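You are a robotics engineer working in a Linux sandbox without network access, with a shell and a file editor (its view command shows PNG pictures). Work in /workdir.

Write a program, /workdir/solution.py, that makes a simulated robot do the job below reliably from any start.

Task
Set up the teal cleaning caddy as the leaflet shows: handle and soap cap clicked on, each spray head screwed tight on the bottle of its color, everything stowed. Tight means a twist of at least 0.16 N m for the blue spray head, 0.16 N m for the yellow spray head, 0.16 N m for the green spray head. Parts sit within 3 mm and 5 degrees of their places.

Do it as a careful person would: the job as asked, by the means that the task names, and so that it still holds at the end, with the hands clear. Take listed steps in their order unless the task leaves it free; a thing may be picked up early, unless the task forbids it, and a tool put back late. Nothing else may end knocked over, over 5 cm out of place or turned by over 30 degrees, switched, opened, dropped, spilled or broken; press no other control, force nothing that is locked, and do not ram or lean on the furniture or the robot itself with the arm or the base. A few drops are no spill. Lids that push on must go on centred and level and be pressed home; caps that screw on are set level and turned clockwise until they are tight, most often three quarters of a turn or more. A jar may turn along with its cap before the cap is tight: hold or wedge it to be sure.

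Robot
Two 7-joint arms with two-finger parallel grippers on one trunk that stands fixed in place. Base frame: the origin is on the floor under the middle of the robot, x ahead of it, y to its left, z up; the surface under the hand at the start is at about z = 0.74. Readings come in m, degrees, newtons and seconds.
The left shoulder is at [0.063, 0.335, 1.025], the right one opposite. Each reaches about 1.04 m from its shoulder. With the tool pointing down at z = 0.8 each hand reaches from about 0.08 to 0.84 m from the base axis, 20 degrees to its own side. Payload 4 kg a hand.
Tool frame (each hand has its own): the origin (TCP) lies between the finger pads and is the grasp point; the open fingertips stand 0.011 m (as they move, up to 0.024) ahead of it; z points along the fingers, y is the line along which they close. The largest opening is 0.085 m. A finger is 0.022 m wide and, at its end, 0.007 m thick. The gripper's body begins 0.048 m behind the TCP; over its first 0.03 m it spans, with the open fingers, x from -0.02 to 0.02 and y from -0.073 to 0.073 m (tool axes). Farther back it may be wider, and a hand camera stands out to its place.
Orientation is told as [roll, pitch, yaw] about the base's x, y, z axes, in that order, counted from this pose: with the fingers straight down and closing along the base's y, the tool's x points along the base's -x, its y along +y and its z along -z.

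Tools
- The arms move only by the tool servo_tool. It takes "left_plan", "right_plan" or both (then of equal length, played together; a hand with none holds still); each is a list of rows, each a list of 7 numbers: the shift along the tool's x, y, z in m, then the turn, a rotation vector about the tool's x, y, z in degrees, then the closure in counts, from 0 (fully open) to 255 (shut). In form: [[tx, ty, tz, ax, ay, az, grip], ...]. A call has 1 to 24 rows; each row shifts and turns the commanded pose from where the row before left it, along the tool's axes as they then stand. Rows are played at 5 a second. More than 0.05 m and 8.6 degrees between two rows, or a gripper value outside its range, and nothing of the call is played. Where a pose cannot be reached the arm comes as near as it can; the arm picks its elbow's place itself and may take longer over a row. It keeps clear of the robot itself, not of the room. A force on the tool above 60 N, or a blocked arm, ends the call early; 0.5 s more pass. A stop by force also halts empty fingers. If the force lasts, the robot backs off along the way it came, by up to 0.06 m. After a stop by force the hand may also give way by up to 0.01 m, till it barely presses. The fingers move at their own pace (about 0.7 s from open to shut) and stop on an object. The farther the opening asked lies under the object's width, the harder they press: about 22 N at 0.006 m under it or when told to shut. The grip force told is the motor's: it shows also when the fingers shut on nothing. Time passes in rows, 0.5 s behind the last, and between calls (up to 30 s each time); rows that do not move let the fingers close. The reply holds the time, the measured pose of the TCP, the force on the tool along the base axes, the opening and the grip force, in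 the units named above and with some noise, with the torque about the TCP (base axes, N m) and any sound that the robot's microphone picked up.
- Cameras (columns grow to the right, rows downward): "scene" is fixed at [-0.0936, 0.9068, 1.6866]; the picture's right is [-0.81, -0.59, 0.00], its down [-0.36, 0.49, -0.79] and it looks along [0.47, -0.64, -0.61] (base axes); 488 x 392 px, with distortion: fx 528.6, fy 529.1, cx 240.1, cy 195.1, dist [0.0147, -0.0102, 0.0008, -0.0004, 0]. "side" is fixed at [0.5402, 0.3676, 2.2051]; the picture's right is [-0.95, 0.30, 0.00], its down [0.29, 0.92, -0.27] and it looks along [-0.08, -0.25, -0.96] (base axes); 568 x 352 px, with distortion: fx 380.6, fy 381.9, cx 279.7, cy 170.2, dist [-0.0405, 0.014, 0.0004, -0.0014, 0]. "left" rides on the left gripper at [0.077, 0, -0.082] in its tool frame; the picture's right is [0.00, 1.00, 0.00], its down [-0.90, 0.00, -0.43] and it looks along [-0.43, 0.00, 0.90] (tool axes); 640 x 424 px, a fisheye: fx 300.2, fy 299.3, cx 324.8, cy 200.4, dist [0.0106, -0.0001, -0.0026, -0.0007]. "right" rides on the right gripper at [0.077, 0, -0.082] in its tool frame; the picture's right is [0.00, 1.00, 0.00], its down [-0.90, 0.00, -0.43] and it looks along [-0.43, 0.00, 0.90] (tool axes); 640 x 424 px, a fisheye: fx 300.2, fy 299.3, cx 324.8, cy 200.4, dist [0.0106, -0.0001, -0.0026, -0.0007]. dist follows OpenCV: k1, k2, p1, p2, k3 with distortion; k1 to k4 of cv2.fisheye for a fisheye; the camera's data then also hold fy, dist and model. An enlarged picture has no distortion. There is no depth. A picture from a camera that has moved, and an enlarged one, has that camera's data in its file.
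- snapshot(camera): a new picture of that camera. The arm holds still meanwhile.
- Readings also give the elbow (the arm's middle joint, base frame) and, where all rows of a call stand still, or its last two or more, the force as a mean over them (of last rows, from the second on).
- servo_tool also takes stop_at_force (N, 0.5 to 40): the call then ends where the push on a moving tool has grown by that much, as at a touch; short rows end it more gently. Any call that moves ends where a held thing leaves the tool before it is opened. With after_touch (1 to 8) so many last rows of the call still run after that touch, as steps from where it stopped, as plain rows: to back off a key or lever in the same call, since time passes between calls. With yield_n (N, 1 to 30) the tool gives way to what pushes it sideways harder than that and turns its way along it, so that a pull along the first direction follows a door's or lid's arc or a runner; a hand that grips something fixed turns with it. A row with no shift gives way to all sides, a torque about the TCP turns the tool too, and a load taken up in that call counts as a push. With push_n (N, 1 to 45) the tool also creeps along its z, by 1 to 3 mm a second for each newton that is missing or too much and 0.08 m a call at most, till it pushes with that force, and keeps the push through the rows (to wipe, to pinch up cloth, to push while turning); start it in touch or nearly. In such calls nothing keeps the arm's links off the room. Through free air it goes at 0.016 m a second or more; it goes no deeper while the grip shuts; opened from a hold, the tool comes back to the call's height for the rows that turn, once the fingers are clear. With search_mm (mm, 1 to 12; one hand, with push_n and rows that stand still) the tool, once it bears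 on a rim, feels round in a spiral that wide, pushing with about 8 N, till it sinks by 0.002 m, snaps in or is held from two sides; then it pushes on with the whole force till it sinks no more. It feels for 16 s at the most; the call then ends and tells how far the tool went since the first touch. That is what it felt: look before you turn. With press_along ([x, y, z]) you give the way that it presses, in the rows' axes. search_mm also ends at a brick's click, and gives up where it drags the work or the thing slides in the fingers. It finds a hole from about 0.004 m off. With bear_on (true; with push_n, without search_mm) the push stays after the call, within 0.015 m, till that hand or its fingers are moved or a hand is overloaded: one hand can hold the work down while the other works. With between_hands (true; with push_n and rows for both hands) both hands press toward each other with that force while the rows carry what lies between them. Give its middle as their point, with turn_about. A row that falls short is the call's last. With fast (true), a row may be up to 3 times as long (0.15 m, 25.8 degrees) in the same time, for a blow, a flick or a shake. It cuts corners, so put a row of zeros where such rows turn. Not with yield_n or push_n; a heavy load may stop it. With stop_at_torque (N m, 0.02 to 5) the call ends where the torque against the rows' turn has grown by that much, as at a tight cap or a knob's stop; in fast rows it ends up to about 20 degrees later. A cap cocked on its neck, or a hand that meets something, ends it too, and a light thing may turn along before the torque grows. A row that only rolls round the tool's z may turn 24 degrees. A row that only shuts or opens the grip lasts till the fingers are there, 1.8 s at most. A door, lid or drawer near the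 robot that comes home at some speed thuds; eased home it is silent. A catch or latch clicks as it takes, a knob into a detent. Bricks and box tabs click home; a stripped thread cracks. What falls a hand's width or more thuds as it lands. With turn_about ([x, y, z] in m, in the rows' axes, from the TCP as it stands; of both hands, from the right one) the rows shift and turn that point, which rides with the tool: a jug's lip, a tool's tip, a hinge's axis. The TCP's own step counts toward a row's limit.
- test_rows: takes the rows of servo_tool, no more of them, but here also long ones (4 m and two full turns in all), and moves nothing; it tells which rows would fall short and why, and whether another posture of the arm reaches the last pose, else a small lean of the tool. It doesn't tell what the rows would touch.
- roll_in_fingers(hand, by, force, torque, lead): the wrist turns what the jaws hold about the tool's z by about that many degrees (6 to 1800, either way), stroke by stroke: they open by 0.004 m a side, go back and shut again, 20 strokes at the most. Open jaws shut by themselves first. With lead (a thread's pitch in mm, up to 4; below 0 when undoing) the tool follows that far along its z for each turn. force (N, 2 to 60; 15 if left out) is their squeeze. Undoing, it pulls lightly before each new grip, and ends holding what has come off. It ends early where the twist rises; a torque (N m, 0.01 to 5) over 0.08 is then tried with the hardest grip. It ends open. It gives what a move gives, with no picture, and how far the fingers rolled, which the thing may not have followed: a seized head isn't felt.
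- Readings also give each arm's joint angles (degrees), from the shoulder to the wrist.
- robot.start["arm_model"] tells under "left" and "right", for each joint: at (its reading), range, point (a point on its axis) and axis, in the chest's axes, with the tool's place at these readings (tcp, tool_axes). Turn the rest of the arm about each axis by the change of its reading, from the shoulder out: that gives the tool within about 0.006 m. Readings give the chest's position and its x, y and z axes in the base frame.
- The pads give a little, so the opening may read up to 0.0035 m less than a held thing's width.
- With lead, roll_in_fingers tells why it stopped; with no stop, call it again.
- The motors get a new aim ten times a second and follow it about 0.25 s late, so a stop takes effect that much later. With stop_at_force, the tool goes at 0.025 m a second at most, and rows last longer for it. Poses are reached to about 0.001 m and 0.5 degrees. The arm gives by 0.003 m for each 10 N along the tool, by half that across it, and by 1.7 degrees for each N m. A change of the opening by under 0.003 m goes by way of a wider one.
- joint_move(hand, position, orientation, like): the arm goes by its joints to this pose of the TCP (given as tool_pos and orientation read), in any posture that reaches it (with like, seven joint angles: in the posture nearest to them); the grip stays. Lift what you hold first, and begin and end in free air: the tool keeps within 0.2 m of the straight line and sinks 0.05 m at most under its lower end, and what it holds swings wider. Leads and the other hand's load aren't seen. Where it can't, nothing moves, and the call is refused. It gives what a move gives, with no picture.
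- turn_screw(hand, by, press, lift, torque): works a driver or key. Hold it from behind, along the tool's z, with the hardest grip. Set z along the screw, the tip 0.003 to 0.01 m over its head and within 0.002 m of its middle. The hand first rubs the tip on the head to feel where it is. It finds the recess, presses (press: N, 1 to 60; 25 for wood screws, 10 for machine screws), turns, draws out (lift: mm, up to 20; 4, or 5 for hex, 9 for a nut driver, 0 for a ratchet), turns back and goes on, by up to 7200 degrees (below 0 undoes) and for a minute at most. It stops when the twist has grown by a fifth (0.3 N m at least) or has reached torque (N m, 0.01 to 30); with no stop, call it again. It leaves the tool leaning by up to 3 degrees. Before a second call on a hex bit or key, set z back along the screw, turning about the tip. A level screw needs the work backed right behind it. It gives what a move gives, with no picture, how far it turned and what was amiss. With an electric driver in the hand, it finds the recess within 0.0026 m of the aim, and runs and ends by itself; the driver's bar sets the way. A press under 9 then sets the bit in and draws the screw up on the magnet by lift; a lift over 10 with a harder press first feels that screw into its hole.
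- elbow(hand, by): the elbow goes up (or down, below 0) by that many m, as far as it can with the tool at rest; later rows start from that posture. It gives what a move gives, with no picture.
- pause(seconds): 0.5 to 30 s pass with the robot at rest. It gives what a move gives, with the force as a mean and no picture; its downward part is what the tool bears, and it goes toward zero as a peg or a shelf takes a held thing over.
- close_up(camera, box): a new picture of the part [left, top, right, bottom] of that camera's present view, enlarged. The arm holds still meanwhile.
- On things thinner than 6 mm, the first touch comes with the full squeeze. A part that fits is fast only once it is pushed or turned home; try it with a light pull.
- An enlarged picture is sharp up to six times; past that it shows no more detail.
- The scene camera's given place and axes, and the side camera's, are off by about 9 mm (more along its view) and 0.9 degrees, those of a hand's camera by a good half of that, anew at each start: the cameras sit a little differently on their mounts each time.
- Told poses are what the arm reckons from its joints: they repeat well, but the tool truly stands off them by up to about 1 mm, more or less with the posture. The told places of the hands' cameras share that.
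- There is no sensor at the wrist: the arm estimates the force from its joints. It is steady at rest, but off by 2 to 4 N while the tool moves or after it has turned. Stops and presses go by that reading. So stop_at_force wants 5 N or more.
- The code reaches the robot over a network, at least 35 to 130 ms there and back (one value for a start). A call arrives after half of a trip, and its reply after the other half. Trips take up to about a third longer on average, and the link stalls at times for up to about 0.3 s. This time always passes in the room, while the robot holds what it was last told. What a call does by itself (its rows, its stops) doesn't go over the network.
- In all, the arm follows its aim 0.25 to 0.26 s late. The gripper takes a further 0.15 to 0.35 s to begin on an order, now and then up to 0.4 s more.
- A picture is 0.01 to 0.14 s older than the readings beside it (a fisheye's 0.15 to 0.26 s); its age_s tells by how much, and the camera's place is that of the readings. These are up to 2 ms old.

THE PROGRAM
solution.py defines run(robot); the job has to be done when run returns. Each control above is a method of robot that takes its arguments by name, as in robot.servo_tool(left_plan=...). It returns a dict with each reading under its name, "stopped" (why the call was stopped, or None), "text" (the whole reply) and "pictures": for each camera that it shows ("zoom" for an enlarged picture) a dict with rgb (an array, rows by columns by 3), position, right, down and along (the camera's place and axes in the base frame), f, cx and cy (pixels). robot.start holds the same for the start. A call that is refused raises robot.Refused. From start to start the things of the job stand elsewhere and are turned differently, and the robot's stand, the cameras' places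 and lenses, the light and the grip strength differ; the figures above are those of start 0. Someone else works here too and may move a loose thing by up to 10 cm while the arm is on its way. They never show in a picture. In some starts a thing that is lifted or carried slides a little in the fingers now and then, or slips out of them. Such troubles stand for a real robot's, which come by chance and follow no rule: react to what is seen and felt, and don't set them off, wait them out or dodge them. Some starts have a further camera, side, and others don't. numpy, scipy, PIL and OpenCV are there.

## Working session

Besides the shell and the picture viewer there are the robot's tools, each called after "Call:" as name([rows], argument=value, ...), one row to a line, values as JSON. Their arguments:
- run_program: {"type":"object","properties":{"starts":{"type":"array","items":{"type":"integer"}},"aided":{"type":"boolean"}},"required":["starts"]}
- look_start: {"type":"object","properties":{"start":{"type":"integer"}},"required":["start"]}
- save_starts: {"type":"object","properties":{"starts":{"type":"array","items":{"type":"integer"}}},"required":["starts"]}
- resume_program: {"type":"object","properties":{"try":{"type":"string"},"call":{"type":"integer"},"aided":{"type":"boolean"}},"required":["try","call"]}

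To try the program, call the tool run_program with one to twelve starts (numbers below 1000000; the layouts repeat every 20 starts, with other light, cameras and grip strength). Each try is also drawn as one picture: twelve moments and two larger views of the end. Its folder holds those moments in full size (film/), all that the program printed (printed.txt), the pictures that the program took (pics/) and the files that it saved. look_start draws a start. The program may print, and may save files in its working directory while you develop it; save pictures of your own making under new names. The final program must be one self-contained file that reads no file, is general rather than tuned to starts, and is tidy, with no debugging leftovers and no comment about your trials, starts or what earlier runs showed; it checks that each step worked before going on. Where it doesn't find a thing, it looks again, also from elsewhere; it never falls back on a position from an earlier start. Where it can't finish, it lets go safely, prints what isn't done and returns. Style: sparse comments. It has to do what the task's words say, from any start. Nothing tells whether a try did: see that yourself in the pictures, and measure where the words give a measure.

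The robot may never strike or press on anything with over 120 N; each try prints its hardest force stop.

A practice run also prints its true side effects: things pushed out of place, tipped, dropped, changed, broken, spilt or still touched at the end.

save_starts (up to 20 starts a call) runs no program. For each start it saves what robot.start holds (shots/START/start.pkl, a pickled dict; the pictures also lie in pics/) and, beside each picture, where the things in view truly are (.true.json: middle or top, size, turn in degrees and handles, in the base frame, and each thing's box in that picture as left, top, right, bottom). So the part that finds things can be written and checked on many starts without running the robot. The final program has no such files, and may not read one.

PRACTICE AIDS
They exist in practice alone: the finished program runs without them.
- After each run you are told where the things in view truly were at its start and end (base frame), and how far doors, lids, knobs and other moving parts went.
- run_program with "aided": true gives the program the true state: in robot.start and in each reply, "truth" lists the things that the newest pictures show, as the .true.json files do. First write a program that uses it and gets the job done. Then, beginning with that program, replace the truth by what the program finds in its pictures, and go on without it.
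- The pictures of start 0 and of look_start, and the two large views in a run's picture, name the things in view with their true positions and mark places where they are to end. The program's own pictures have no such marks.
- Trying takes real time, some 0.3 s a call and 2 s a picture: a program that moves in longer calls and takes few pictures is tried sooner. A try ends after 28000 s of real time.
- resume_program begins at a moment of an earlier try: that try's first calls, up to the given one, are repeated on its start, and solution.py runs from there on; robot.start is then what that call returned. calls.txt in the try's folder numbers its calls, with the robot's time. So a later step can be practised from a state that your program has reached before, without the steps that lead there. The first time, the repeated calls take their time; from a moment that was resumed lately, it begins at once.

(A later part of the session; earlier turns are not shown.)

```bash
cd /workdir && cat src/b_vision.py
```

```text
# ---------------------------------------------------------------- pictures

CAMERA = np.array([0.077, 0.0, -0.082])
LENS = frame(CAMERA, (0, -25.5, 0)) @ spin(90)
MOUNT_SLACK = (0.005, 0.005, 0.005, 0.4, 0.4, 0.4)
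TONE_AXES = np.array([[1 / 3, 1 / 3, 1 / 3], [1, -1, 0], [0, 1, -1]], np.float32)
TONE_SLACK = np.array([0.15, 0.04, 0.04], np.float32)
TONES = {  # ranges of lightness, red over green and green over blue, as logarithms relative to the table
    "table": ((-0.4, 0.4), (-0.015, 0.015), (-0.03, 0.03)),
    "teal": ((-1.4, 0.0), (-1.6, -0.42), (-0.24, -0.08)),
    "blue": ((-1.1, 0.0), (-0.8, -0.25), (-0.9, -0.42)),
    "yellow": ((-0.9, 0.2), (0.0, 0.17), (0.45, 1.8)),
    "green": ((-1.2, 0.1), (-0.9, -0.3), (0.18, 0.9)),
    "purple": ((-0.8, 0.3), (0.0, 0.2), (-0.75, -0.33)),
    "orange": ((-1.1, 0.0), (0.24, 0.5), (0.22, 0.8)),
    "cream": ((-0.5, 0.2), (-0.05, 0.03), (0.09, 0.2)),
    "bristle": ((-0.8, 0.15), (-0.04, 0.03), (0.1, 0.27)),
    "wood": ((-0.9, -0.15), (0.08, 0.15), (0.1, 0.21)),
    "white": ((-0.35, 0.8), (-0.17, -0.06), (-0.21, -0.08)),
    "black": ((-3.0, -0.75), (-0.17, -0.03), (-0.21, -0.02)),
    "brown": ((-1.6, -0.56), (0.03, 0.11), (-0.15, -0.005)),
}
ROOM_COLOURS, PALE = ("white", "black", "brown", "wood"), ("white", "cream", "bristle")
DIRECTIONS = unit(np.array(list(itertools.product(range(-2, 3), range(-2, 3), range(2))), float))


class View:
    """One picture of a hand's camera. The mount is the camera's correction, in the tool frame."""

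    def __init__(self, picture, hand):
        self.lens, self.hand, self.tool = picture, hand, hand.pose.copy()
        self.gripper = Thing("gripper", self.tool, gripper_shape(round(hand.width * 1000), False))
        self.image = cv2.GaussianBlur(picture["rgb"].astype(np.float32), (0, 0), 0.7)
        self.maps, self.off_table = {}, np.zeros(self.image.shape[:2], bool)
        if hand.table is None:
            hand.table = self.table_colour()
        self.tone = np.log((self.image + 10) / hand.table) @ TONE_AXES.T

    def table_colour(self):
        x, y = np.meshgrid(np.arange(0.35, 0.8, 0.012), np.arange(-0.6, 0.6, 0.012))
        spots = self.project(np.c_[x.ravel(), y.ravel(), np.full(x.size, TABLE)])
        seen = np.log(self.sample(self.image, spots[self.framed(spots)]) + 10)
        usual = np.median(seen, axis=0)
        for share in (0.5, 0.25):
            usual = np.median(seen[np.argsort(norm(seen - usual, axis=1))[:int(len(seen) * share) + 1]], axis=0)
        return np.exp(usual)

    @property
    def camera(self):
        return self.tool @ self.hand.mount @ LENS

    def project(self, points):
        local = carry(inv(self.camera).astype(points.dtype), points)
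        x, y, z = local[..., 0], local[..., 1], local[..., 2]
        r = np.hypot(x, y) + 1e-9
        angle = np.arctan2(r, z)
        a2 = np.minimum(angle * angle, 2)
        k1, k2, k3, k4 = map(float, self.lens["dist"])
        scale = angle * (1 + a2 * (k1 + a2 * (k2 + a2 * (k3 + a2 * k4)))) / r
        return np.stack([self.lens["f"] * scale * x + self.lens["cx"], self.lens["fy"] * scale * y + self.lens["cy"]], -1)

    def framed(self, spots, margin=2):
        height, width = self.image.shape[:2]
        u, v = spots[..., 0], spots[..., 1]
        within = (u - self.lens["cx"]) ** 2 + (v - self.lens["cy"]) ** 2 < (1.11 * self.lens["f"] - margin) ** 2
        return within & (u > margin) & (v > margin) & (u < width - 1 - margin) & (v < height - 1 - margin)

    @staticmethod
    def sample(image, spots):
        grid = spots.astype(np.float32).reshape(len(spots), -1, 2)
        values = cv2.remap(image, grid[..., 0], grid[..., 1], cv2.INTER_LINEAR, borderMode=cv2.BORDER_REPLICATE)
        return values.reshape(spots.shape[:-1] + image.shape[2:])

    def likeness(self, colour):
        """For each pixel, how well it has that colour, from 0 to 1."""
        if colour not in self.maps:
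            low, high = np.array(TONES[colour], np.float32).T
            off = np.maximum(low - self.tone, self.tone - high).clip(0) / TONE_SLACK
            self.maps[colour] = np.exp(-0.5 * (off * off).sum(-1)).astype(np.float32)
        return self.maps[colour]

    def covered(self, thing):
        mask = np.zeros(self.image.shape[:2], np.uint8)
        eye = self.camera
        for i, piece in enumerate(thing.shape.pieces):
            points = carry(thing.pose, np.r_[piece.corners, thing.shape.points[thing.shape.owner == i]])
            points = points[unit(points - eye[:3, 3]) @ eye[:3, 2] > 0.25]
            if len(points) > 2 and piece.colour != "table":
                cv2.fillConvexPoly(mask, cv2.convexHull(self.project(points).round().astype(np.int32)), 1)
        return cv2.dilate(mask, np.ones((3, 3), np.uint8)).astype(bool)

    def witness(self, colours, things):
        """For each colour, how much each pixel counts. Where a known thing shows, only a colour that it
        hasn't tells anything: that something stands before it. Any thing's shade may look brown."""
        weights = {colour: (~self.covered(self.gripper)).astype(np.float32) for colour in colours}
        for mask, own in [(self.off_table, ROOM_COLOURS)] + [(self.covered(t), t.shape.patches) for t in things]:
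            for colour, weight in weights.items():
                weight[mask] *= 0 if colour in (*own, "brown") else self.likeness(colour)[mask]
        return weights

    def sight(self, colours, things):
        """The like for a thing that may lie on the others, with how far each pixel sees."""
        lens, (height, width) = self.lens, self.image.shape[:2]
        matrix = np.array([[lens["f"], 0, lens["cx"]], [0, lens["fy"], lens["cy"]], [0, 0, 1]])
        pixels = np.stack(np.meshgrid(np.arange(0.5, width, 2), np.arange(0.5, height, 2)), -1)
        flat = cv2.fisheye.undistortPoints(pixels.reshape(1, -1, 2), matrix, np.array(lens["dist"], float))[0]
        depth, _, owners = cast(self.camera[:3, 3], carry(self.camera, np.c_[flat, np.ones(len(flat))]), things)

        def spread(values):
            return cv2.resize(values.reshape(pixels.shape[:2]).astype(np.float32), (width, height), interpolation=0)

        weights = self.witness(colours, [])
        for colour, weight in weights.items():
            alike = [owners == t for t in things if colour in (*t.shape.patches, "brown")]
            weight *= 1 - cv2.dilate(spread(np.any([owners == self, *alike], axis=0)), np.ones((5, 5)))
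        return {**weights, "depth": spread(depth) + 0.003}


def outline(view, thing, others):
    """Points on the thing's visible colour edges, the way out of each, and the colour within."""
    eye = view.camera[:3, 3]
    scene = [thing, *others] + ([] if thing is view.gripper else [view.gripper])
    points, outward, sources = [], [], []
    for piece in thing.shape.pieces:
        corners = carry(thing.pose, piece.corners)
        ahead = unit(corners.mean(0) - eye)
        rays = corners - eye
        if piece.rough or (rays @ ahead).min() < 0.01:
            continue
        across = unit(np.cross(ahead, (0.31, 0.53, 0.79)))
        flat = rays @ np.c_[across, np.cross(ahead, across)] / (rays @ ahead)[:, None]
        ring = cv2.convexHull(flat.astype(np.float32), returnPoints=False).ravel()
        ring = np.r_[ring, ring[0]]
        run = np.r_[0, np.cumsum(norm(np.diff(flat[ring], axis=0), axis=1))]
        at = np.arange(0.003, run[-1], max(2.5 / view.lens["f"], run[-1] / 120))
        i = np.searchsorted(run, at) - 1
        a, b = corners[ring[i]], corners[ring[i + 1]]
        p = a + (b - a) * ((at - run[i]) / (run[i + 1] - run[i]))[:, None]
        points.append(p)
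        outward.append(side_of(p - eye, b - a, p - corners.mean(0)))
        sources += [piece] * len(p)
    if not points:
        return np.zeros((0, 3)), np.zeros((0, 3)), np.array([])
    points, outward = np.concatenate(points), np.concatenate(outward)
    step = outward * (1.2 / view.lens["f"] * norm(points - eye, axis=1))[:, None]
    depth, hits, owners = cast(eye, np.r_[points - step, points + 1.5 * step], scene)
    keep = np.array([within is own and (beyond is None or beyond.colour not in (own.colour, "any"))
                     for own, within, beyond in zip(sources, hits, hits[len(points):])])
    colours = np.array([s.colour for s in sources], object)
    if thing.shape.marks:  # at a graze the glossy walls mirror the table; their tops show light against the deck
        behind = depth.reshape(2, -1) - norm(points - eye, axis=1)
        lip = (hits[:len(points)] == sources) & (owners[len(points):] == thing) & (behind[1] > 0.012)
        keep = (keep | lip) & (behind[0] > -5 * norm(step, axis=1))
        colours[lip] = "rim"
    points, outward, colours = points[keep], outward[keep], colours[keep]
    if thing.shape.marks:
        rim, inward = carry(thing.pose, thing.shape.marks[0]), thing.shape.marks[1] @ thing.pose[:3, :3].T
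        depth, _, owners = cast(eye, np.r_[rim - 0.001 * inward, rim + 0.002 * inward], scene)
        free = ((owners == thing) & (depth > np.tile(norm(rim - eye, axis=1), 2) - 0.003)).reshape(2, -1).all(0)
        keep = free & ((unit(eye - rim) * inward).sum(1) < 0.03)
        points = np.r_[points, rim[keep]]
        outward = np.r_[outward, side_of(rim - eye, np.cross(inward, thing.pose[:3, 2]), inward)[keep]]
        colours = np.r_[colours, ["rim"] * keep.sum()]
    return points, outward, colours


def side_of(rays, tangents, toward):
    n = unit(np.cross(rays, tangents))
    return n * np.sign((n * toward).sum(1))[:, None]


def edges(view, thing, others, span):
    """Seeks the outline's edges within span pixels. Gives the points, how many pixels each edge lies
    outside its point, how clear it is, and the pixels that it moves for each metre of the point.
    Pixels count less close up, where the models are coarser than the picture."""
    points, outward, colours = outline(view, thing, others)
    spots = view.project(points)
    keep = view.framed(spots, 4)
    if keep.sum() < 8:
        return np.zeros((0, 3)), np.zeros(0), np.zeros(0), np.zeros((0, 3))
    points, outward, colours, spots = points[keep], outward[keep], colours[keep], spots[keep]
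    tangent = unit(view.project(points + 1e-5 * np.cross(outward, unit(points - view.camera[:3, 3]))) - spots)
    across = tangent[:, ::-1] * (1, -1)
    gain = ((view.project(points + 1e-5 * outward) - spots) * across).sum(1) / 1e-5
    across *= np.sign(gain)[:, None]
    steps = np.arange(-span - 6, span + 6.1, 0.5)
    lines = spots[:, None] + steps[:, None] * across[:, None]
    shades = sum(view.sample(view.image, lines + t * tangent[:, None]) for t in (-0.8, 0, 0.8)) / 3 / view.hand.table
    change = np.zeros(lines.shape[:2])
    change[:, 1:-1] = norm((shades[:, 2:] - shades[:, :-2]) @ TONE_AXES.T * (0.5, 1, 1), axis=2)
    fitting = (np.roll(shades, 2, 1).sum(2) > np.roll(shades, -2, 1).sum(2)).astype(float)
    for colour in set(colours) - {"rim"}:
        like = view.sample(view.likeness(colour), lines[colours == colour])
        within = np.maximum(np.roll(like, 3, 1), np.roll(like, 5, 1))
        fitting[colours == colour] = within * (1 - 0.9 * np.minimum(np.roll(like, -3, 1), np.roll(like, -5, 1)))
    peak = (change >= np.roll(change, 1, 1)) & (change >= np.roll(change, -1, 1))
    clear = change ** 2 / (change ** 2 + 0.025 ** 2) * (0.15 + 0.85 * fitting)
    rows, centre = np.arange(len(points)), np.zeros(len(points))
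    if span > 3:
        shifts = np.array([s for s in itertools.product(np.arange(-span, span + 0.1), repeat=2) if norm(s) <= span])
        ridge = cv2.GaussianBlur(clear * peak * (1 + change), (9, 1), 2)
        votes = ridge[rows, np.rint(2 * (shifts @ across.T - steps[0])).astype(int)].mean(1)
        centre = across @ shifts[np.argmax(votes * (1 - 0.1 * (norm(shifts, axis=1) / span) ** 2))]
    apart = abs(steps - centre[:, None])
    merit = clear * peak * np.sqrt(change) * np.exp(-0.5 * (apart / min(span, 2.5)) ** 2) * (apart < 3.4)
    best = merit.argmax(1).clip(1, len(steps) - 2)
    a, b, c = (change[rows, best + k] for k in (-1, 0, 1))
    offsets = steps[best] + 0.25 * np.clip((a - c) / np.minimum(a - 2 * b + c, -1e-9), -1, 1)
    doubt = np.hypot(1, 0.0004 * gain)
    return points, offsets / doubt, clear[rows, best] * (merit[rows, best] > 0), outward * (abs(gain) / doubt)[:, None]


def adjust(views, loose, fixed, spans=(7, 3, 2, 2), hands=()):
    """Fits the models to the edges. loose maps each thing to a frame and how far it may shift (m) and turn
    (degrees) in it. The camera mounts of the given hands are fitted too, held by their finger pads."""
    frames = [pivot for pivot, _ in loose.values()]
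    spread = np.concatenate([s for _, s in loose.values()] + [MOUNT_SLACK for _ in hands])
    total = np.zeros(len(spread))

    def levers(pivot, points, gain):
        return np.c_[gain @ pivot[:3, :3], np.radians(np.cross(points - pivot[:3, 3], gain) @ pivot[:3, :3])]

    for span in spans:
        rows, offsets, weights = [], [], []
        for view in views:
            for k, thing in enumerate([*loose, *([view.gripper] if hands else [])]):
                own = thing is view.gripper
                others = [] if own else [t for t in (*loose, *fixed) if t is not thing]
                points, offset, clear, gain = edges(view, thing, others, span * (3 if own and span > 3 else 1))
                row = np.zeros((len(points), len(total)))
                if not own:
                    row[:, 6 * k:6 * k + 6] = levers(frames[k], points, gain)
                if view.hand in hands:
                    m = 6 * (len(loose) + hands.index(view.hand))
                    row[:, m:m + 6] = -levers(view.tool @ frame(CAMERA), points, gain)
                rows.append(row * spread)
                offsets.append(offset)
                weights.append(clear / (0.2 ** 2 * (len(points) + 30)))
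        rows, offsets, weights = map(np.concatenate, (rows, offsets, weights))
        step = np.zeros(len(total))
        for scale in np.geomspace(2 * span, max(0.4, span / 5), 6):
            weighted = rows.T * (weights / (1 + ((offsets - rows @ step) / scale) ** 2))
            step = np.linalg.solve(weighted @ rows + np.eye(len(total)), weighted @ offsets - total)
        total += step
        moves = [frame(s[:3], s[3:]) for s in (step * spread).reshape(-1, 6)]
        for thing, pivot, move in zip(loose, frames, moves):
            thing.pose = pivot @ move @ inv(pivot) @ thing.pose
        for hand, move in zip(hands, moves[len(loose):]):
            hand.mount = frame(CAMERA) @ move @ frame(-CAMERA) @ hand.mount


def find_mount(views):
    """A first measure of a camera's mount, from where the open fingers show in its pictures."""
    view, light = views[0], np.max([v.tone[..., 0] for v in views], axis=0)
    points, outward, _ = outline(view, view.gripper, [])
    shifts = np.array(list(itertools.product(np.linspace(-0.021, 0.021, 29), repeat=3)))
    moved = points[::2] - (shifts @ view.tool[:3, :3].T)[:, None]
    within, beyond = (view.sample(light, view.project(moved + k * outward[::2])) for k in (-0.0012, 0.0012))
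    view.hand.mount = frame(shifts[np.clip(beyond - within, -0.6, 0.6).mean(1).argmax()])
    adjust(views, {}, [], (3, 3, 2), [view.hand])


def match(shape, poses, views, masks, count, lenient=False, doubt=0.04):
    """How well the pictures' colours fit the shape at each of the poses; if lenient, only those that show.
    The more doubt, the more of the shape has to show."""
    turns, shifts = poses[:, :3, :3].transpose(0, 2, 1).astype(np.float32), poses[:, None, :3, 3].astype(np.float32)
    scores, shares = [], []
    for colour, patch in shape.patches.items():
        patch = patch[:max(5, count // len(shape.patches))]
        points = shape.points[patch].astype(np.float32) @ turns + shifts
        normals = shape.normals[patch].astype(np.float32) @ turns
        sums = np.zeros((2, 2, len(poses)))
        for view, mask in zip(views, masks):
            back = view.camera[:3, 3].astype(np.float32) - points
            distance = np.sqrt(np.einsum("ijk,ijk->ij", back, back))
            facing = np.einsum("ijk,ijk->ij", back, normals) / distance
            probes = [(0, facing > 0.15)] + ([(1, abs(facing) < 0.3)] if count > 20 and not shape.flat else [])
            for beside, used in probes:
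                which, far = np.nonzero(used)[0], distance[used]
                pixels = view.project(points[used] + normals[used] * (beside * (0.004 + 0.008 * far[:, None])))
                framed = view.framed(pixels)
                u, v = (pixels[framed] + 0.5).astype(int).T
                weight = mask[colour][v, u] * np.minimum(0.4 / far[framed], 1) ** 2
                if "depth" in mask:
                    weight *= far[framed] < mask["depth"][v, u]
                if lenient and not beside:
                    weight *= np.minimum(2 * facing[used][framed], 1) ** 3
                for total, values in zip(sums[beside], (weight * view.likeness(colour)[v, u], weight)):
                    total += np.bincount(which[framed], values, len(poses))
        unseen = doubt * len(patch) * (0.1 if lenient else 1)
        minor = "depth" in masks[0] and colour in PALE and len(shape.patches) > 1
        within, around = (sums[:, 0] + [[0.4 * unseen * minor], [0]]) / (sums[:, 1] + unseen)
        scores.append(0.03 + within * (1 - 0.8 * around))
        shares.append(sums[0, 1] / len(patch) * len(shape.patches[colour]) ** 0.5 + 1e-6 if lenient else 1 - 0.6 * minor)
    return np.exp(np.average(np.log(scores), 0, shares))


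def hiding(view, thing, others):
    """Those of the others that stand between the camera and a good part of the thing."""
    points = carry(thing.pose, thing.shape.points[:60])
    eye = view.camera[:3, 3]
    depth, _, owners = cast(eye, points, others)
    ahead = owners[depth < norm(points - eye, axis=1) - 0.002]
    return [t for t in others if (ahead == t).sum() > 3]


def agreement(thing, views, others):
    """The share of the thing's outline that shows where it should, and the points in it. Edges that run
    along a shift would fit anyway, so the worst direction counts most."""
    _, offsets, clear, gain = map(np.concatenate, zip(*[edges(view, thing, others, 2) for view in views]))
    found = np.minimum(2 * clear, 1) * np.exp(-(offsets / 1.1) ** 2)
    overall = found.sum() / (len(found) + 15)
    weights = (DIRECTIONS @ unit(gain).T) ** 4
    return np.sqrt(overall * ((weights @ found + 5 * overall) / (weights.sum(1) + 5)).min()), len(found)


def support(thing, views, others, lenient=True):
    """How well the pictures bear the thing out where it is thought to be, from 0 to 1, and on how many points."""
    outlines, count = agreement(thing, views, others)
    masks = [view.witness(thing.shape.patches, hiding(view, thing, others)) for view in views]
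    colours, share = match(thing.shape, thing.pose[None], views, masks, 300, lenient)[0], 0.25 if lenient else 0.5
    support.parts = outlines, colours
    return outlines ** (1 - share) * colours ** share, count


def resting(thing):
    """The freedom of a thing that stands on something level, or lies anyhow."""
    if thing.tilt > 1:
        return frame(thing.middle), (0.01, 0.01, 0.0015, 2, 2, 10)
    return frame(thing.place), (0.01, 0.01, 0.0005, 0.02, 0.02, 10 if thing.shape.repeat else 0.01)


def unbound(thing):
    return thing.pose @ frame(thing.shape.middle), (0.005, 0.005, 0.005, 6, 6, 6 if thing.shape.repeat else 0.01)


def placed(stance, spots):
    poses = np.tile(np.eye(4), (len(spots), 1, 1))
    poses[:, :3, :3] = Rotation.from_rotvec(spots[:, 2:] * UP, degrees=True).as_matrix()
    poses[:, :2, 3] = spots[:, :2]
    return poses @ stance


def search(name, stance, area, views, others):
    """Seeks a thing in the area (x from, x to, y from, y to). Gives the best find and its support."""
    shape = SHAPES[name]
    step = np.clip(shape.radius / 9, 0.005, 0.014)
    repeat = shape.repeat
    yaws = np.arange(-120, -59, 5) if name == "leaflet" else np.arange(0, repeat, 15) if repeat else [0]
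    grid = np.array(np.meshgrid(np.arange(*area[:2], step), np.arange(*area[2:], step))).reshape(2, -1).T
    for other in others:
        middles = np.c_[grid, np.full(len(grid), carry(stance, shape.middle)[2])]
        grid = grid[other.shape.distance(carry(inv(other.pose), middles)) > 0.005 if other.name != "stand" else ...]
    spots = np.c_[np.repeat(grid, len(yaws), axis=0), np.tile(yaws, len(grid))]
    masks = [view.witness(shape.patches, others) for view in views]

    def best(spots, count, keep):
        scores = np.concatenate([match(shape, placed(stance, spots[i:i + 5000]), views, masks, count)
                                 for i in range(0, len(spots), 5000)])
        order = np.argsort(-scores)[:keep]
        return spots[order], scores[order]

    finds = [(None, 0)]
    if not len(spots):
        return finds[0]
    for count, keep in ((np.clip(2500000 // len(spots), 12, 60), 4000), (75, 700), (200, 400)):
        spots, scores = best(spots, count, keep)
    rng, top = np.random.default_rng(0), scores[0]
    for attempt in range(int(0.4 / shape.radius) + 6):
        if not len(spots) or scores[0] < max(0.5 * top, 0.1) or (attempt > 1 and max(s for _, s in finds) > 0.62):
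            break
        spot = spots[0]
        for width in (1, 0.5, 0.25):
            nearby = spot + rng.normal(size=(60, 3)) * (step, step, 10 * bool(repeat)) * width
            spot = best(np.r_[[spot], nearby], 240, 1)[0][0]
        for flip in (0, 180) if name == "caddy" else (0,):
            thing = Thing(name, frame((*spot[:2], 0), (0, 0, spot[2] + flip)) @ stance)
            adjust(views, {thing: resting(thing)}, others, (8, 4, 3, 2))
            finds.append((thing, support(thing, views, others, False)[0]))
        turn = abs((spots[:, 2] - spots[0, 2] + repeat / 2) % max(repeat, 1) - repeat / 2)
        apart = (norm(spots[:, :2] - spots[0, :2], axis=1) > 3 * step) | (turn > 25)
        spots, scores = spots[apart], scores[apart]
    search.all = finds[1:]
    return max(finds, key=lambda find: find[1])


def tumbled(shape, area, views, masks, count, rng):
    """Random poses, each with a point of the shape at a spot where the pictures show that point's colour."""
    steps = [np.arange(low, high, 0.007) for low, high in (area[:2], area[2:], (TABLE + 0.007, TABLE + 0.17))]
    spots = np.stack(np.meshgrid(*steps), -1).reshape(-1, 3).astype(np.float32)
    sums = {colour: np.zeros((2, len(spots))) for colour in shape.patches}
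    for view, mask in zip(views, masks):
        pixels = view.project(spots)
        framed = view.framed(pixels)
        u, v = (pixels[framed] + 0.5).astype(int).T
        visible = norm(spots[framed] - view.camera[:3, 3], axis=1) < mask["depth"][v, u]
        for colour, total in sums.items():
            total[:, framed] += visible * mask[colour][v, u] * [view.likeness(colour)[v, u], np.ones(len(u))]
    poses = np.tile(np.eye(4), (len(sums), count // len(sums), 1, 1))
    for batch, (colour, (shown, seen)) in zip(poses, sums.items()):
        odds = (shown / (seen + 1)) ** 6 + 1e-20
        batch[:, :3, :3] = Rotation.from_quat(rng.normal(size=(len(batch), 4))).as_matrix()
        points = shape.points[rng.choice(shape.patches[colour], len(batch))]
        batch[:, :3, 3] = rng.choice(spots, len(batch), p=odds / odds.sum()) - np.einsum("ijk,ik->ij", batch[:, :3, :3], points)
    return poses.reshape(-1, 4, 4)


def search_fallen(name, area, views, others):
    """Seeks a thing that may lie anyhow, also on others. Gives the best find and its support."""
    shape, rng = SHAPES[name], np.random.default_rng(0)
    masks = [view.sight(shape.patches, others) for view in views]
    bulk = np.concatenate([piece.corners for piece in shape.pieces if piece.colour != "any"])

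    def rate(poses, count):
        poses[:, 2, 3] -= np.minimum((poses[:, 2, :3] @ bulk.T).min(1) + poses[:, 2, 3] - TABLE, 0)
        return np.concatenate([match(shape, batch, views, masks, count, doubt=0.25)
                               for batch in np.array_split(poses, len(poses) // 5000 + 1)])

    def jostled(poses, size):
        moves = np.tile(np.eye(4), (len(poses), 1, 1))
        scale = size * rng.uniform(0.2, 1.5, (len(poses), 1))
        moves[:, :3, :3] = Rotation.from_rotvec(rng.normal(size=(len(poses), 3)) * scale, degrees=True).as_matrix()
        moves[:, :3, 3] = rng.normal(size=(len(poses), 3)) * scale * 0.0005
        return poses @ frame(shape.middle) @ moves @ frame(-shape.middle)

    def distinct(poses, scores, count):
        poses = poses[np.argsort(-scores)]
        traits = np.c_[poses[:, :3] @ np.r_[shape.middle, 1] / 0.03, 1.5 * poses[:, :3, 2], poses[:, :3, 0] * bool(shape.repeat)]
        return poses[np.sort(np.unique(traits.round(), axis=0, return_index=True)[1])[:count]]

    def fitted(pose):
        thing = Thing(name, pose)
        for spans in ((7, 4, 3), (3, 2, 2)):
            adjust(views, {thing: unbound(thing)}, others, spans)
        floating = clearance(carry(thing.pose, shape.skin), others, 0.01) > 0.006
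        sunk = clearance(carry(thing.pose, bulk), [t for t in others if t.name not in HOLLOW], 0.01) < -0.006
        colours = match(shape, thing.pose[None], views, masks, 300)[0]
        return thing, np.sqrt(agreement(thing, views, others)[0] * colours) * (0.8 if floating or sunk else 1)

    poses = tumbled(shape, area, views, masks, 30000, rng)
    scores = rate(poses, 40)
    for keep, count, size in ((800, 60, 14), (300, 90, 10), (120, 150, 6), (40, 240, 3)):
        poses = distinct(poses, scores, keep)
        for _ in range(4):
            brood = np.concatenate([poses, jostled(np.tile(poses, (9, 1, 1)), size)])
            rated = rate(brood, count).reshape(10, -1)
            poses, scores = brood[rated.argmax(0) * len(poses) + np.arange(len(poses))], rated.max(0)
    poses = distinct(poses, scores, 12)
    poses, best = [*poses, *poses[:3] @ turned(np.eye(4), (180, 0, 0), shape.middle)], (None, 0)
    for size in (5, 3, 0):
        best = max([best, *map(fitted, poses)], key=lambda find: find[1])
        poses = jostled(np.tile(best[0].pose, (5, 1, 1)), size) if best[1] > 0.25 else []
    return best


def has_slid(before, view, load, others):
    """Whether an edge crosses the middle of a held thing where the earlier picture has none."""
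    angles = np.radians(np.arange(-16, 63, 0.1))
    middle = carry(view.tool, CAMERA + 0.12 * np.c_[-np.sin(angles), 0 * angles, np.cos(angles)])
    _, pieces, owners = cast(view.camera[:3, 3], middle, [load, view.gripper, *others])
    own = np.array([owner is load and piece.colour != "any" for owner, piece in zip(owners, pieces)])
    spots = view.project(middle)[:, None] + np.arange(-5, 6)[:, None] * (1, 0)
    old, new = (norm(gaussian_filter1d(np.log(v.sample(v.image, spots) + 25).mean(1), 1.5, 0, 1), axis=1)
                for v in (before, view))
    return (~maximum_filter1d(~own, 9) & (new > 0.15) & (maximum_filter1d(old, 7) < 0.25 * new)).any()


def fit_held(load, pads, views, others):
    """Measures a held thing that may have slid or turned between the pads; the last view is from the side."""
    slides = itertools.product(np.linspace(-0.012, 0.012, 9), np.linspace(-0.009, 0.024, 12), range(-60, 61, 4))
    poses = pads @ np.array([frame((x, 0, z), (0, turn, 0)) for x, z, turn in slides]) @ inv(pads) @ load.pose
    scores = match(load.shape, poses, views, [view.witness(load.shape.patches, []) for view in views], 200, True)
    twins = [Thing(load.name, pose) for pose in (load.pose, *poses[np.argsort(-scores)[:15:3]])]
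    for twin in twins:
        adjust(views[-1:], {twin: (pads, (0.004, 0.0001, 0.004, 0.1, 5, 0.1))}, others, (7, 3))
        adjust(views, {twin: (pads, (0.002, 0.0002, 0.002, 0.3, 2, 0.3))}, others, (3, 2, 2))
    score, best = max(((support(twin, views, others)[0], twin) for twin in twins), key=lambda find: find[0])
    return best.pose, score


def find_table(views):
    """The table's top, as a thin slab."""
    cell, origin = 0.01, np.array([0.1, -1.1])
    grid = np.stack(np.meshgrid(np.arange(120), np.arange(220)), -1) * cell + origin
    points = np.concatenate([grid, np.full(grid.shape[:2] + (1,), TABLE)], -1)
    seen = total = 0
    for view in views:
        pixels = view.project(points)
        weight = view.framed(pixels) * (1 - view.sample(view.covered(view.gripper).astype(np.float32), pixels))
        weight /= norm(points - view.camera[:3, 3], axis=2) ** 2
        seen, total = seen + weight * view.sample(view.likeness("table"), pixels), total + weight
    mask = cv2.morphologyEx((seen > 0.55 * total + 0.2).astype(np.uint8), cv2.MORPH_OPEN, np.ones((5, 5), np.uint8))
    corners = cv2.boxPoints(cv2.minAreaRect(cv2.findNonZero(mask))) * cell + origin
    slab = Piece("any", [(1000 * x, 1000 * y, z) for x, y in corners for z in (-1, 0)], True)
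    return Thing("table", frame(UP * TABLE), Shape(slab, spacing=0.03))
```

```bash
cd /workdir && cat src/c_hand.py src/d_plan.py
```

```text
# ---------------------------------------------------------------- the hands

UPPER_ARM, FOREARM, WRIST = 0.4207, 0.3145, 0.3095
FULL_OPENING, MOST_ROLL = 0.085, 150


class Trouble(Exception):
    """A step didn't work."""


def glide(start, goal, anchor=DOWN, laps=0, stride=0.04, swing=8):
    """Poses in row-sized steps. The frame in which the tool stands at anchor goes straight, turning
    about the vertical the short way round, and by so many laps more."""
    a, b = start @ inv(anchor), goal @ inv(anchor)
    (lean_a, yaw_a), (lean_b, yaw_b) = lean_and_yaw(a), lean_and_yaw(b)
    turn = wrap(yaw_b - yaw_a) + 360 * laps
    angle = np.hypot(turn, norm(lean_b - lean_a))
    way = norm(b[:3, 3] - a[:3, 3]) + np.radians(norm(lean_b - lean_a)) * norm(anchor[:3, 3])
    count = int(max(way / stride, angle / swing)) + 1
    return [frame(a[:3, 3] + f * (b[:3, 3] - a[:3, 3]), lean_a + f * (lean_b - lean_a)) @ spin(yaw_a + f * turn) @ anchor
            for f in np.arange(1, count + 1) / count]


def closure_for(opening):
    return int(np.clip(round(255 * (1 - opening / FULL_OPENING)), 0, 255))


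class Hand:
    """One arm. The grasp is the tool's pose in the frame of the load, if there is one."""

    def __init__(self, robot, name):
        self.robot, self.name, self.side = robot, name, 1 if name == "left" else -1
        joints = robot.start["arm_model"][name]["point"]
        self.shoulder = np.add(robot.start["chest position"], (*joints[0][:2], joints[1][2]))
        self.mount, self.table = np.eye(4), None
        self.load, self.grasp, self.held = None, DOWN, None
        self.closure, self.sounds = 0, ""
        self.read(robot.start)
        self.aim = self.pose

    def read(self, reply):
        own = {key[len(self.name) + 1:]: value for key, value in reply.items() if key.startswith(self.name)}
        self.pose = frame(own["tool_pos"])
        self.pose[:3, :3] = Rotation.from_euler("xyz", own["orientation"], degrees=True).as_matrix() @ DOWN[:3, :3]
        self.width, self.elbow, self.joints = own["grip_width"], np.array(own["elbow"]), own["joint angles"]
        self.roll, self.squeeze = -self.side * self.joints[6], own["grasp_force"]
        self.sounds += str(reply.get("heard") or "")
        if self.load:
            self.load.pose = self.pose @ inv(self.grasp)

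    @property
    def body(self):
        return Thing("hand", self.pose, gripper_shape(round(self.width * 1000)))

    @property
    def pads(self):
        return self.pose @ frame(UP * (finger_reach(self.width) - 0.008))

    def lost_load(self):
        return self.width < 0.003 or self.squeeze < 2

    def height_over(self, pose):
        return self.pose[2, 3] - pose[2, 3]

    def bearing(self, pose):
        return bearing_of(pose[:3, 3] - self.shoulder)

    def posture(self, pose):
        """With the elbow up: how far the wrist is from the shoulder, how it bends, and how it is rolled."""
        x, y, z, place = pose[:3].T
        to_wrist = place - WRIST * z - self.shoulder
        length, along = norm(to_wrist), unit(to_wrist)
        lead = (length ** 2 + FOREARM ** 2 - UPPER_ARM ** 2) / (2 * length)
        forearm = lead * along - np.sqrt(max(FOREARM ** 2 - lead ** 2, 0)) * unit(UP - along[2] * along)
        return length, angle_between(forearm, z), bearing_of((forearm @ x, forearm @ y))

    def slack(self, pose):
        """How far the pose lies within reach, in m, whatever its roll."""
        length, bend, _ = self.posture(pose)
        return min(0.726 - length, length - 0.27, (113 - bend) / 400, (bend - 15) / 400, self.side * pose[1, 3] + 0.26)

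    def reaches(self, pose):
        return self.slack(pose) >= 0 and abs(self.posture(pose)[2]) <= MOST_ROLL

    def within_reach(self, pose):
        """The pose, leant and then shifted as far as the arm needs."""
        inward = unit((self.shoulder - pose[:3, 3]) * (1, 1, 0))
        for pull, way in itertools.product(np.arange(0, 0.45, 0.005), (1, -1)):
            lean = min(pull, 0.12)
            near = turned(pose, way * np.degrees(lean / WRIST) * np.cross(UP, inward), pose[:3, 3])
            near[:3, 3] += way * (pull - lean) * inward
            if self.slack(near) >= 0:
                return near
        return pose

    def glide_round(self, start, goal, anchor=DOWN):
        """Glides the way round that keeps the wrist within its range."""
        path = glide(start, goal, anchor, swing=4)
        rolls = np.unwrap([self.roll] + [self.posture(self.within_reach(pose))[2] for pose in path], period=360)
        return glide(start, goal, anchor, round((wrap(rolls[-1]) - rolls[-1]) / 360))

    def station(self, x, y, z, roll, pitch=0):
        heading = frame((x, y, z), (0, 0, self.bearing(frame((x, y, z)))))
        return heading @ frame(turn=(0, -pitch, 0)) @ spin(180 + roll) @ DOWN

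    def pressing(self, pose, force):
        """The aim at which the springy arm, held up at the pose, presses straight down with that force."""
        push, along, place = -force * UP, pose[:3, 2], pose[:3, 3]
        shift, turn = 0.0002 * (push + (push @ along) * along), 0
        for joint, stiffness in ((self.shoulder, 1600), (self.elbow, 1600), (place - WRIST * along, 500)):
            bend = np.cross(place - joint, push) / stiffness
            shift, turn = shift + np.cross(bend, place - joint), turn + bend
        return frame(shift) @ turned(pose, np.degrees(turn), place)

    def play(self, poses, **options):
        """Takes the aim through the poses. Tells what stopped it, if anything."""
        steps = []
        for last, pose in zip([self.aim, *poses], poses):
            shift, turn = gap(last, pose)
            steps += [pose] if shift < 0.049 and turn < (25 if options.get("fast") else 8.5) else glide(last, pose, swing=6)
        for i in range(0, len(steps), 24):
            rows = []
            for pose in steps[i:i + 24]:
                step, self.aim = inv(self.aim) @ pose, pose
                rows.append([*map(float, step[:3, 3]), *map(float, turn_of(step)), self.closure])
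            reply = self.robot.servo_tool(**{f"{self.name}_plan": rows}, **options)
            self.read(reply)
            if reply["stopped"]:
                self.aim = self.pose
                return reply["stopped"]
        return None

    def follow(self, poses):
        """Moves through free air, and makes sure that the tool gets there."""
        goal = poses[-1]
        for _ in range(3):
            stopped = self.play(poses + [goal] * 2)
            if stopped:
                raise Trouble(stopped)
            shift, turn = gap(self.pose, goal)
            if shift < 0.001 and turn < 0.35:
                return
            self.aim, poses = self.pose, glide(self.pose, goal)
        if shift > 0.003 or turn > 1.5:
            raise Trouble(f"the {self.name} hand fell short by {shift:.3f} m and {turn:.0f} degrees")

    def move(self, goal, stride=0.02):
        self.follow(glide(self.aim, goal, stride=stride))

    def swing(self, goal):
        """Goes by the joints, into the posture with the elbow up."""
        like = [-self.side * self.bearing(goal), 10, 0, 85, 0, 90, -self.side * self.posture(goal)[2]]
        angles = Rotation.from_matrix((goal @ DOWN)[:3, :3]).as_euler("xyz", degrees=True)
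        try:
            self.read(self.robot.joint_move(hand=self.name, position=goal[:3, 3].tolist(), orientation=angles.tolist(),
                                            like=list(map(float, like))))
            self.aim = goal if gap(self.pose, goal)[0] < 0.002 else self.pose
        except self.robot.Refused:
            self.follow(self.glide_round(self.aim, goal))

    def feel(self, goal, force=8):
        """Moves slowly until it touches something. Tells whether it did."""
        return bool(self.play(glide(self.aim, goal, stride=0.005) + [goal], stop_at_force=force))

    def press(self, pose, force):
        aim = self.pressing(pose, force)
        return self.play(glide(self.aim, aim, stride=0.007) + [aim])

    def jaws(self, opening):
        self.closure = closure_for(opening)
        self.play([self.aim] * 3)

    def pinch(self, width, force):
        """Grips a thing that would crush, with about that force."""
        under = 0.0025
        for _ in range(3):
            self.jaws(width - 0.0007 - under)
            if abs(self.squeeze - force) < 0.25 * force:
                break
            under *= np.clip(force / max(self.squeeze, 1), 0.5, 1.5)

    def look(self):
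        return View(self.robot.snapshot(camera=self.name)["pictures"][self.name], self)


# ---------------------------------------------------------------- grasps and routes

def from_above(height, cost=0.0, shift=0, turn=0):
    """A grip: a frame at the fingertips, with z back toward the hand and y along the jaws, and its cost."""
    return [(spin(turn) @ frame((shift / 1000, 0, height / 1000)), cost)]


def from_side(height, depth, turns=(0,), rolls=(0, 180), cost=1.5):
    side = frame((-depth / 1000, 0, height / 1000), (0, 90, 0))
    return [(spin(turn) @ side @ spin(roll), cost) for turn in turns for roll in rolls]


GRIPS = {
    "handle": from_above(139) + from_side(151.5, 4.5, (90,), (90, -90)),
    "bottle": from_above(117) + from_side(128, 11) + from_side(75, 13, cost=1.8),
    "head": (from_above(28) + from_above(28, turn=180) + from_side(40, 5) + from_side(47, -15, (180,))
             + from_side(53, 7, (90, -90), cost=2)),
    "box": (from_above(75) + from_above(85, 0.3) + from_above(76, 0.2, 18) + from_above(76, 0.2, -18)
            + from_above(78, 0.8, turn=90) + from_above(86, 1.1, turn=90) + from_side(80, -15) + from_side(80, 8, (90,))),
    "eraser": (from_above(74, turn=90) + from_above(74, 0.2) + from_above(83, 0.3, turn=90) + from_above(82, 0.6, 12, 90)
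               + from_above(82, 0.6, -12, 90) + from_side(78, 6) + from_side(78, -5, (90,))),
    "soap": from_above(55) + from_above(90, 0.3) + from_side(68, 11),
    "cap": from_above(4) + from_side(14, 8),
    "roll": from_above(72) + from_above(81, 0.3) + from_side(80, 11),
    "brush": from_above(60) + from_above(80, 0.4) + from_side(74, 11),
}
PITCHES = range(-56, 57, 8)
NOZZLE_SWING = 115
HOVER = 0.025
CARRYING = (0.83, 0.865, 0.9, 0.93, 0.96, 1.03)

Place = collections.namedtuple("Place", "host seat entry")
Plan = collections.namedtuple("Plan", "hand tool grasp width opening")


def kind(name):
    return name.split()[-1]


def place_of(name):
    """Where a part belongs: on what, at which pose on that, and how far above this pose it first meets it."""
    if kind(name) == "head":
        return Place(name.replace("head", "bottle"), frame(UP * 0.127), 0.109)
    if name == "soap cap":
        return Place("soap", frame(UP * 0.090), 0.012)
    x, y = {**ROUND_WELLS, **SQUARE_WELLS}[name][:2]
    return Place("caddy", frame((x / 1000, y / 1000, FLOOR)), 0.056 if name == "handle" else DECK - FLOOR)


def seatings(thing, host):
    """The poses at which the thing may be set in its place, each with a cost."""
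    turns = np.arange(-195, 16, 15) if kind(thing.name) == "head" else np.arange(0, 360, thing.shape.repeat or 15)
    return [(0, host.pose @ place_of(thing.name).seat @ spin(turn)) for turn in turns]


def grasp_on(shape, grip, pitch):
    """The tool's pose in the thing's frame, and the thing's width between the pads."""
    skin, lean = carry(inv(grip), shape.skin), np.radians(pitch)
    bite = min(0.016, skin[:, 2].max() / 2)
    tips = frame(UP * (bite * np.cos(lean) + 0.008 * abs(np.sin(lean)))) @ DOWN @ frame(turn=(0, pitch, 0)) @ frame(UP * bite)
    x, y, z = carry(inv(tips), skin[skin[:, 2] > 0.002]).T
    between = y[(abs(x) < 0.011) & (abs(z + 0.0185) < 0.0185)]
    width = np.ptp(between)
    return grip @ tips @ frame((0, between.min() + width / 2, -finger_reach(width))), width


def hand_skin(opening):
    return gripper_shape(round(1000 * min(opening, FULL_OPENING))).skin


def way_out(tool):
    """The way along which an open hand leaves a thing: upward, as far as the lean of the jaws allows."""
    jaws = tool[:3, 1]
    return -tool[:3, 2] if abs(jaws[2]) > 0.7 else unit(UP - jaws[2] * jaws)


def backed(tool, by):
    return frame(by * way_out(tool)) @ tool


def hover_over(thing, tool):
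    """How far the hand backs from the pose until its fingertips are clear of the thing."""
    return ((carry(thing.pose, thing.shape.corners) - carry(tool, UP * 0.024)) @ way_out(tool)).max() + HOVER


def lift_for(points, things, wanted=0.002):
    """How far the points have to rise to be free of the things."""
    return next((rise for rise in np.arange(0, 0.13, 0.004) if clearance(points + UP * rise, things, wanted) >= wanted), 0.13)


def room(tool, opening, things, backs=(0, 0.025, 0.05, 0.09), enough=0.012):
    """How much room the hand has at that pose and on its way to it."""
    for back in backs:
        enough = clearance(carry(backed(tool, back), hand_skin(opening)), things, enough) if enough > 0 else enough
    return enough


def crowding(free):
    return np.inf if free < 0.0005 else 3 * (1 - free / 0.012) ** 3 + 0.3 * (1 - free / 0.012)


def strain(hand, tool, rise):
    """The cost of reaching a pose and the one that far above it."""
    lean = angle_between(tool[:3, 2], -UP)
    if lean > 100:
        return np.inf
    slack, roll = min(hand.slack(tool), hand.slack(raised(tool, rise))), abs(hand.posture(tool)[2])
    if slack < 0.002 or roll > MOST_ROLL:
        return np.inf
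    wrist = (roll / MOST_ROLL) ** 6 + (roll / 400) ** 2 + lean / 120 + (lean / 50) ** 2
    return max(0, 1 - slack / 0.03) ** 2 + wrist + 2 * max(0, -hand.side * tool[1, 3]) + 3 * tool[2, 1] ** 2


def hidden(tool, thing, pose, others):
    """The share of the thing at that pose which the others hide from the hand's camera."""
    points, eye = carry(pose, thing.shape.points[:40]), carry(tool, CAMERA)
    return (cast(eye, points, others)[0] < norm(points - eye, axis=1) - 0.002).mean()


def cheapest(options, further):
    """The best of the options (cost, choice), with the dearer part of the cost worked out only as needed."""
    best = np.inf, None
    for cost, choice in sorted(options, key=lambda option: option[0]):
        if cost >= best[0]:
            break
        more, result = further(choice)
        best = min(best, (cost + more, result), key=lambda option: option[0])
    return best


def reachings(hand, grasp, goals, entry):
    return [(cost + strain(hand, goal @ grasp, entry + 0.012), goal) for cost, goal in goals]


def best_goal(options, thing, grasp, width, others):
    def further(goal):
        above = raised(goal, 0.03)
        return crowding(room(goal @ grasp, width + 0.002, others)) + hidden(above @ grasp, thing, above, others), goal

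    return cheapest(options, further)


def plan_move(hands, thing, goals, entry, lift, others):
    """Chooses the hand and the grasp that take a thing best to one of the goals. Gives the cost with them."""
    yields = kind(thing.name) == "head" and thing.tilt < 5  # a hanging head turns into line with the jaws
    turns = (0, 12, -12, 24, -24, 35, -35) if yields else np.arange(0, 360, thing.shape.repeat or 15)

    def take(tool, width):
        cost, opening = min((crowding(room(tool, width + play, others)) + cost, min(width + play, FULL_OPENING))
                            for play, cost in ((0.03, 0), (0.012, 0.3)))
        if room(tool, opening, [thing], enough=0.001) < 0.001:
            return np.inf, None
        return cost + hidden(backed(tool, 0.04), thing, thing.pose, others), (tool, opening)

    def complete(choice):
        hand, grasp, width, starts, ends, least = choice
        first, start = cheapest(starts, lambda tool: take(tool, width))
        if not start:
            return np.inf, None
        return first + best_goal(ends, thing, grasp, width, others)[0] - least, Plan(hand, start[0], grasp, width, start[1])

    options = []
    for (grip, cost), pitch in itertools.product(GRIPS[kind(thing.name)], PITCHES):
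        grasp, width = grasp_on(thing.shape, grip, pitch)
        tools = [thing.pose @ spin(turn) @ grasp for turn in turns]
        for hand in hands if width < FULL_OPENING - 0.003 else ():
            starts = [(strain(hand, tool, max(lift, 0.04)) + yields * (turn / 25) ** 2, tool) for turn, tool in zip(turns, tools)]
            least = min(cost for cost, _ in starts)
            if np.isfinite(least):
                ends = reachings(hand, grasp, goals, entry)
                least += min((cost for cost, _ in ends), default=np.inf)
                options.append((cost + least, (hand, grasp, width, starts, ends, least)))
    return cheapest(options, complete)


def nozzle_turn(head, bottle):
    """How far the nozzle points away from outward, anticlockwise."""
    return wrap(bearing_of((inv(bottle.pose) @ head.pose)[:, 0]) + 90)


def plan_turning(hands, head, bottle, others):
    """Chooses the grasp that lets the head swing widest about its bottle. Gives it with the swing's ends."""
    now, body = nozzle_turn(head, bottle), head.shape.skin[head.shape.skin[:, 2] > -0.015]
    beside = [thing for thing in others if thing is not bottle]

    def swing(hand, grasp, clear):
        ends = []
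        for step in (-5, 5):
            end = now
            while abs(end + step) <= max(NOZZLE_SWING, abs(end)):
                pose = head.pose @ spin(end + step - now)
                if not (hand.reaches(raised(pose @ grasp, 0.005)) and clear(pose)):
                    break
                end += step
            ends.append(end)
        return 60 / (ends[1] - ends[0] + 1) * 4 + max(ends[0], -ends[1], 0) / 20, ends

    def complete(choice):
        hand, grasp, width, least = choice
        points = np.r_[body, carry(grasp, hand_skin(width))] - 0.006 * UP
        cost, ends = swing(hand, grasp, lambda pose: clearance(carry(pose, points), beside, 0.003) >= 0.003)
        plan = Plan(hand, head.pose @ grasp, grasp, width, width + 0.016)
        return cost - least + crowding(room(plan.tool, plan.opening, others)), (plan, ends)

    options = []
    for hand, turn, pitch in itertools.product(hands, (0, 180), PITCHES):
        grasp, width = grasp_on(head.shape, frame(UP * 0.0205) @ spin(turn), pitch)  # the fingertips bear on the collar
        tool = head.pose @ grasp
        if np.isfinite(strain(hand, tool, 0.04)):
            least = swing(hand, grasp, lambda pose: True)[0]
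            options.append((least + abs(pitch) / 30 + 2 * max(0, -hand.side * tool[1, 3]), (hand, grasp, width, least)))
    return cheapest(options, complete)


def facing(target, away, height, bearing):
    """The pose at which the camera looks at the target, along that bearing and from that far off."""
    eye = np.r_[(target - away * spin(bearing)[:3, 0])[:2], height]
    lean = frame(turn=(0, 20 - angle_between(target - eye, -UP), 0))
    return frame(eye, (0, 0, bearing)) @ lean @ DOWN @ frame(-CAMERA)


def plan_route(hand, goal, things):
    """A way to the goal: up, across and down. A load goes no higher than it needs to."""
    body = hand_skin(max(hand.width, FULL_OPENING * (1 - hand.closure / 255)))
    if hand.load:
        body = np.r_[body, carry(inv(hand.grasp), hand.load.shape.skin)]
    anchor = hand.grasp if hand.load and max(hand.load.tilt, lean_of(goal @ inv(hand.grasp))) < 30 else DOWN
    best = -np.inf, None
    for height in CARRYING if hand.load else (0.955, 1.03, 0.92, 0.89, 0.86):
        above = [raised(end, max(0, height - carry(end, body)[:, 2].min())) for end in (hand.aim, goal)]
        legs = glide(hand.aim, above[0]), hand.glide_round(*above, anchor), glide(above[1], goal, stride=0.03)
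        legs = [[hand.within_reach(pose) for pose in leg] for leg in legs]
        legs[2][-1] = goal
        spare, last = 1, hand.aim
        for leg, margin in zip(legs, (0.008, 0.022, 0.008)):
            for pose in leg:
                for between in glide(last, pose, stride=0.015, swing=4) if spare > best[0] else ():
                    wanted = min(margin, 0.4 * gap(between, hand.aim)[0], 0.4 * gap(between, goal)[0])
                    if wanted > 0.002:
                        spare = min(spare, clearance(carry(between, body), things, wanted) / wanted)
                last = pose
        if spare > best[0] + 0.05:
            best = spare, [pose for leg in legs for pose in leg + leg[-1:]][:-1]
        if best[0] > 0.95:
            break
    if best[0] < 0.12:
        raise Trouble(f"no clear way for the {hand.name} hand")
    return best[1]
```

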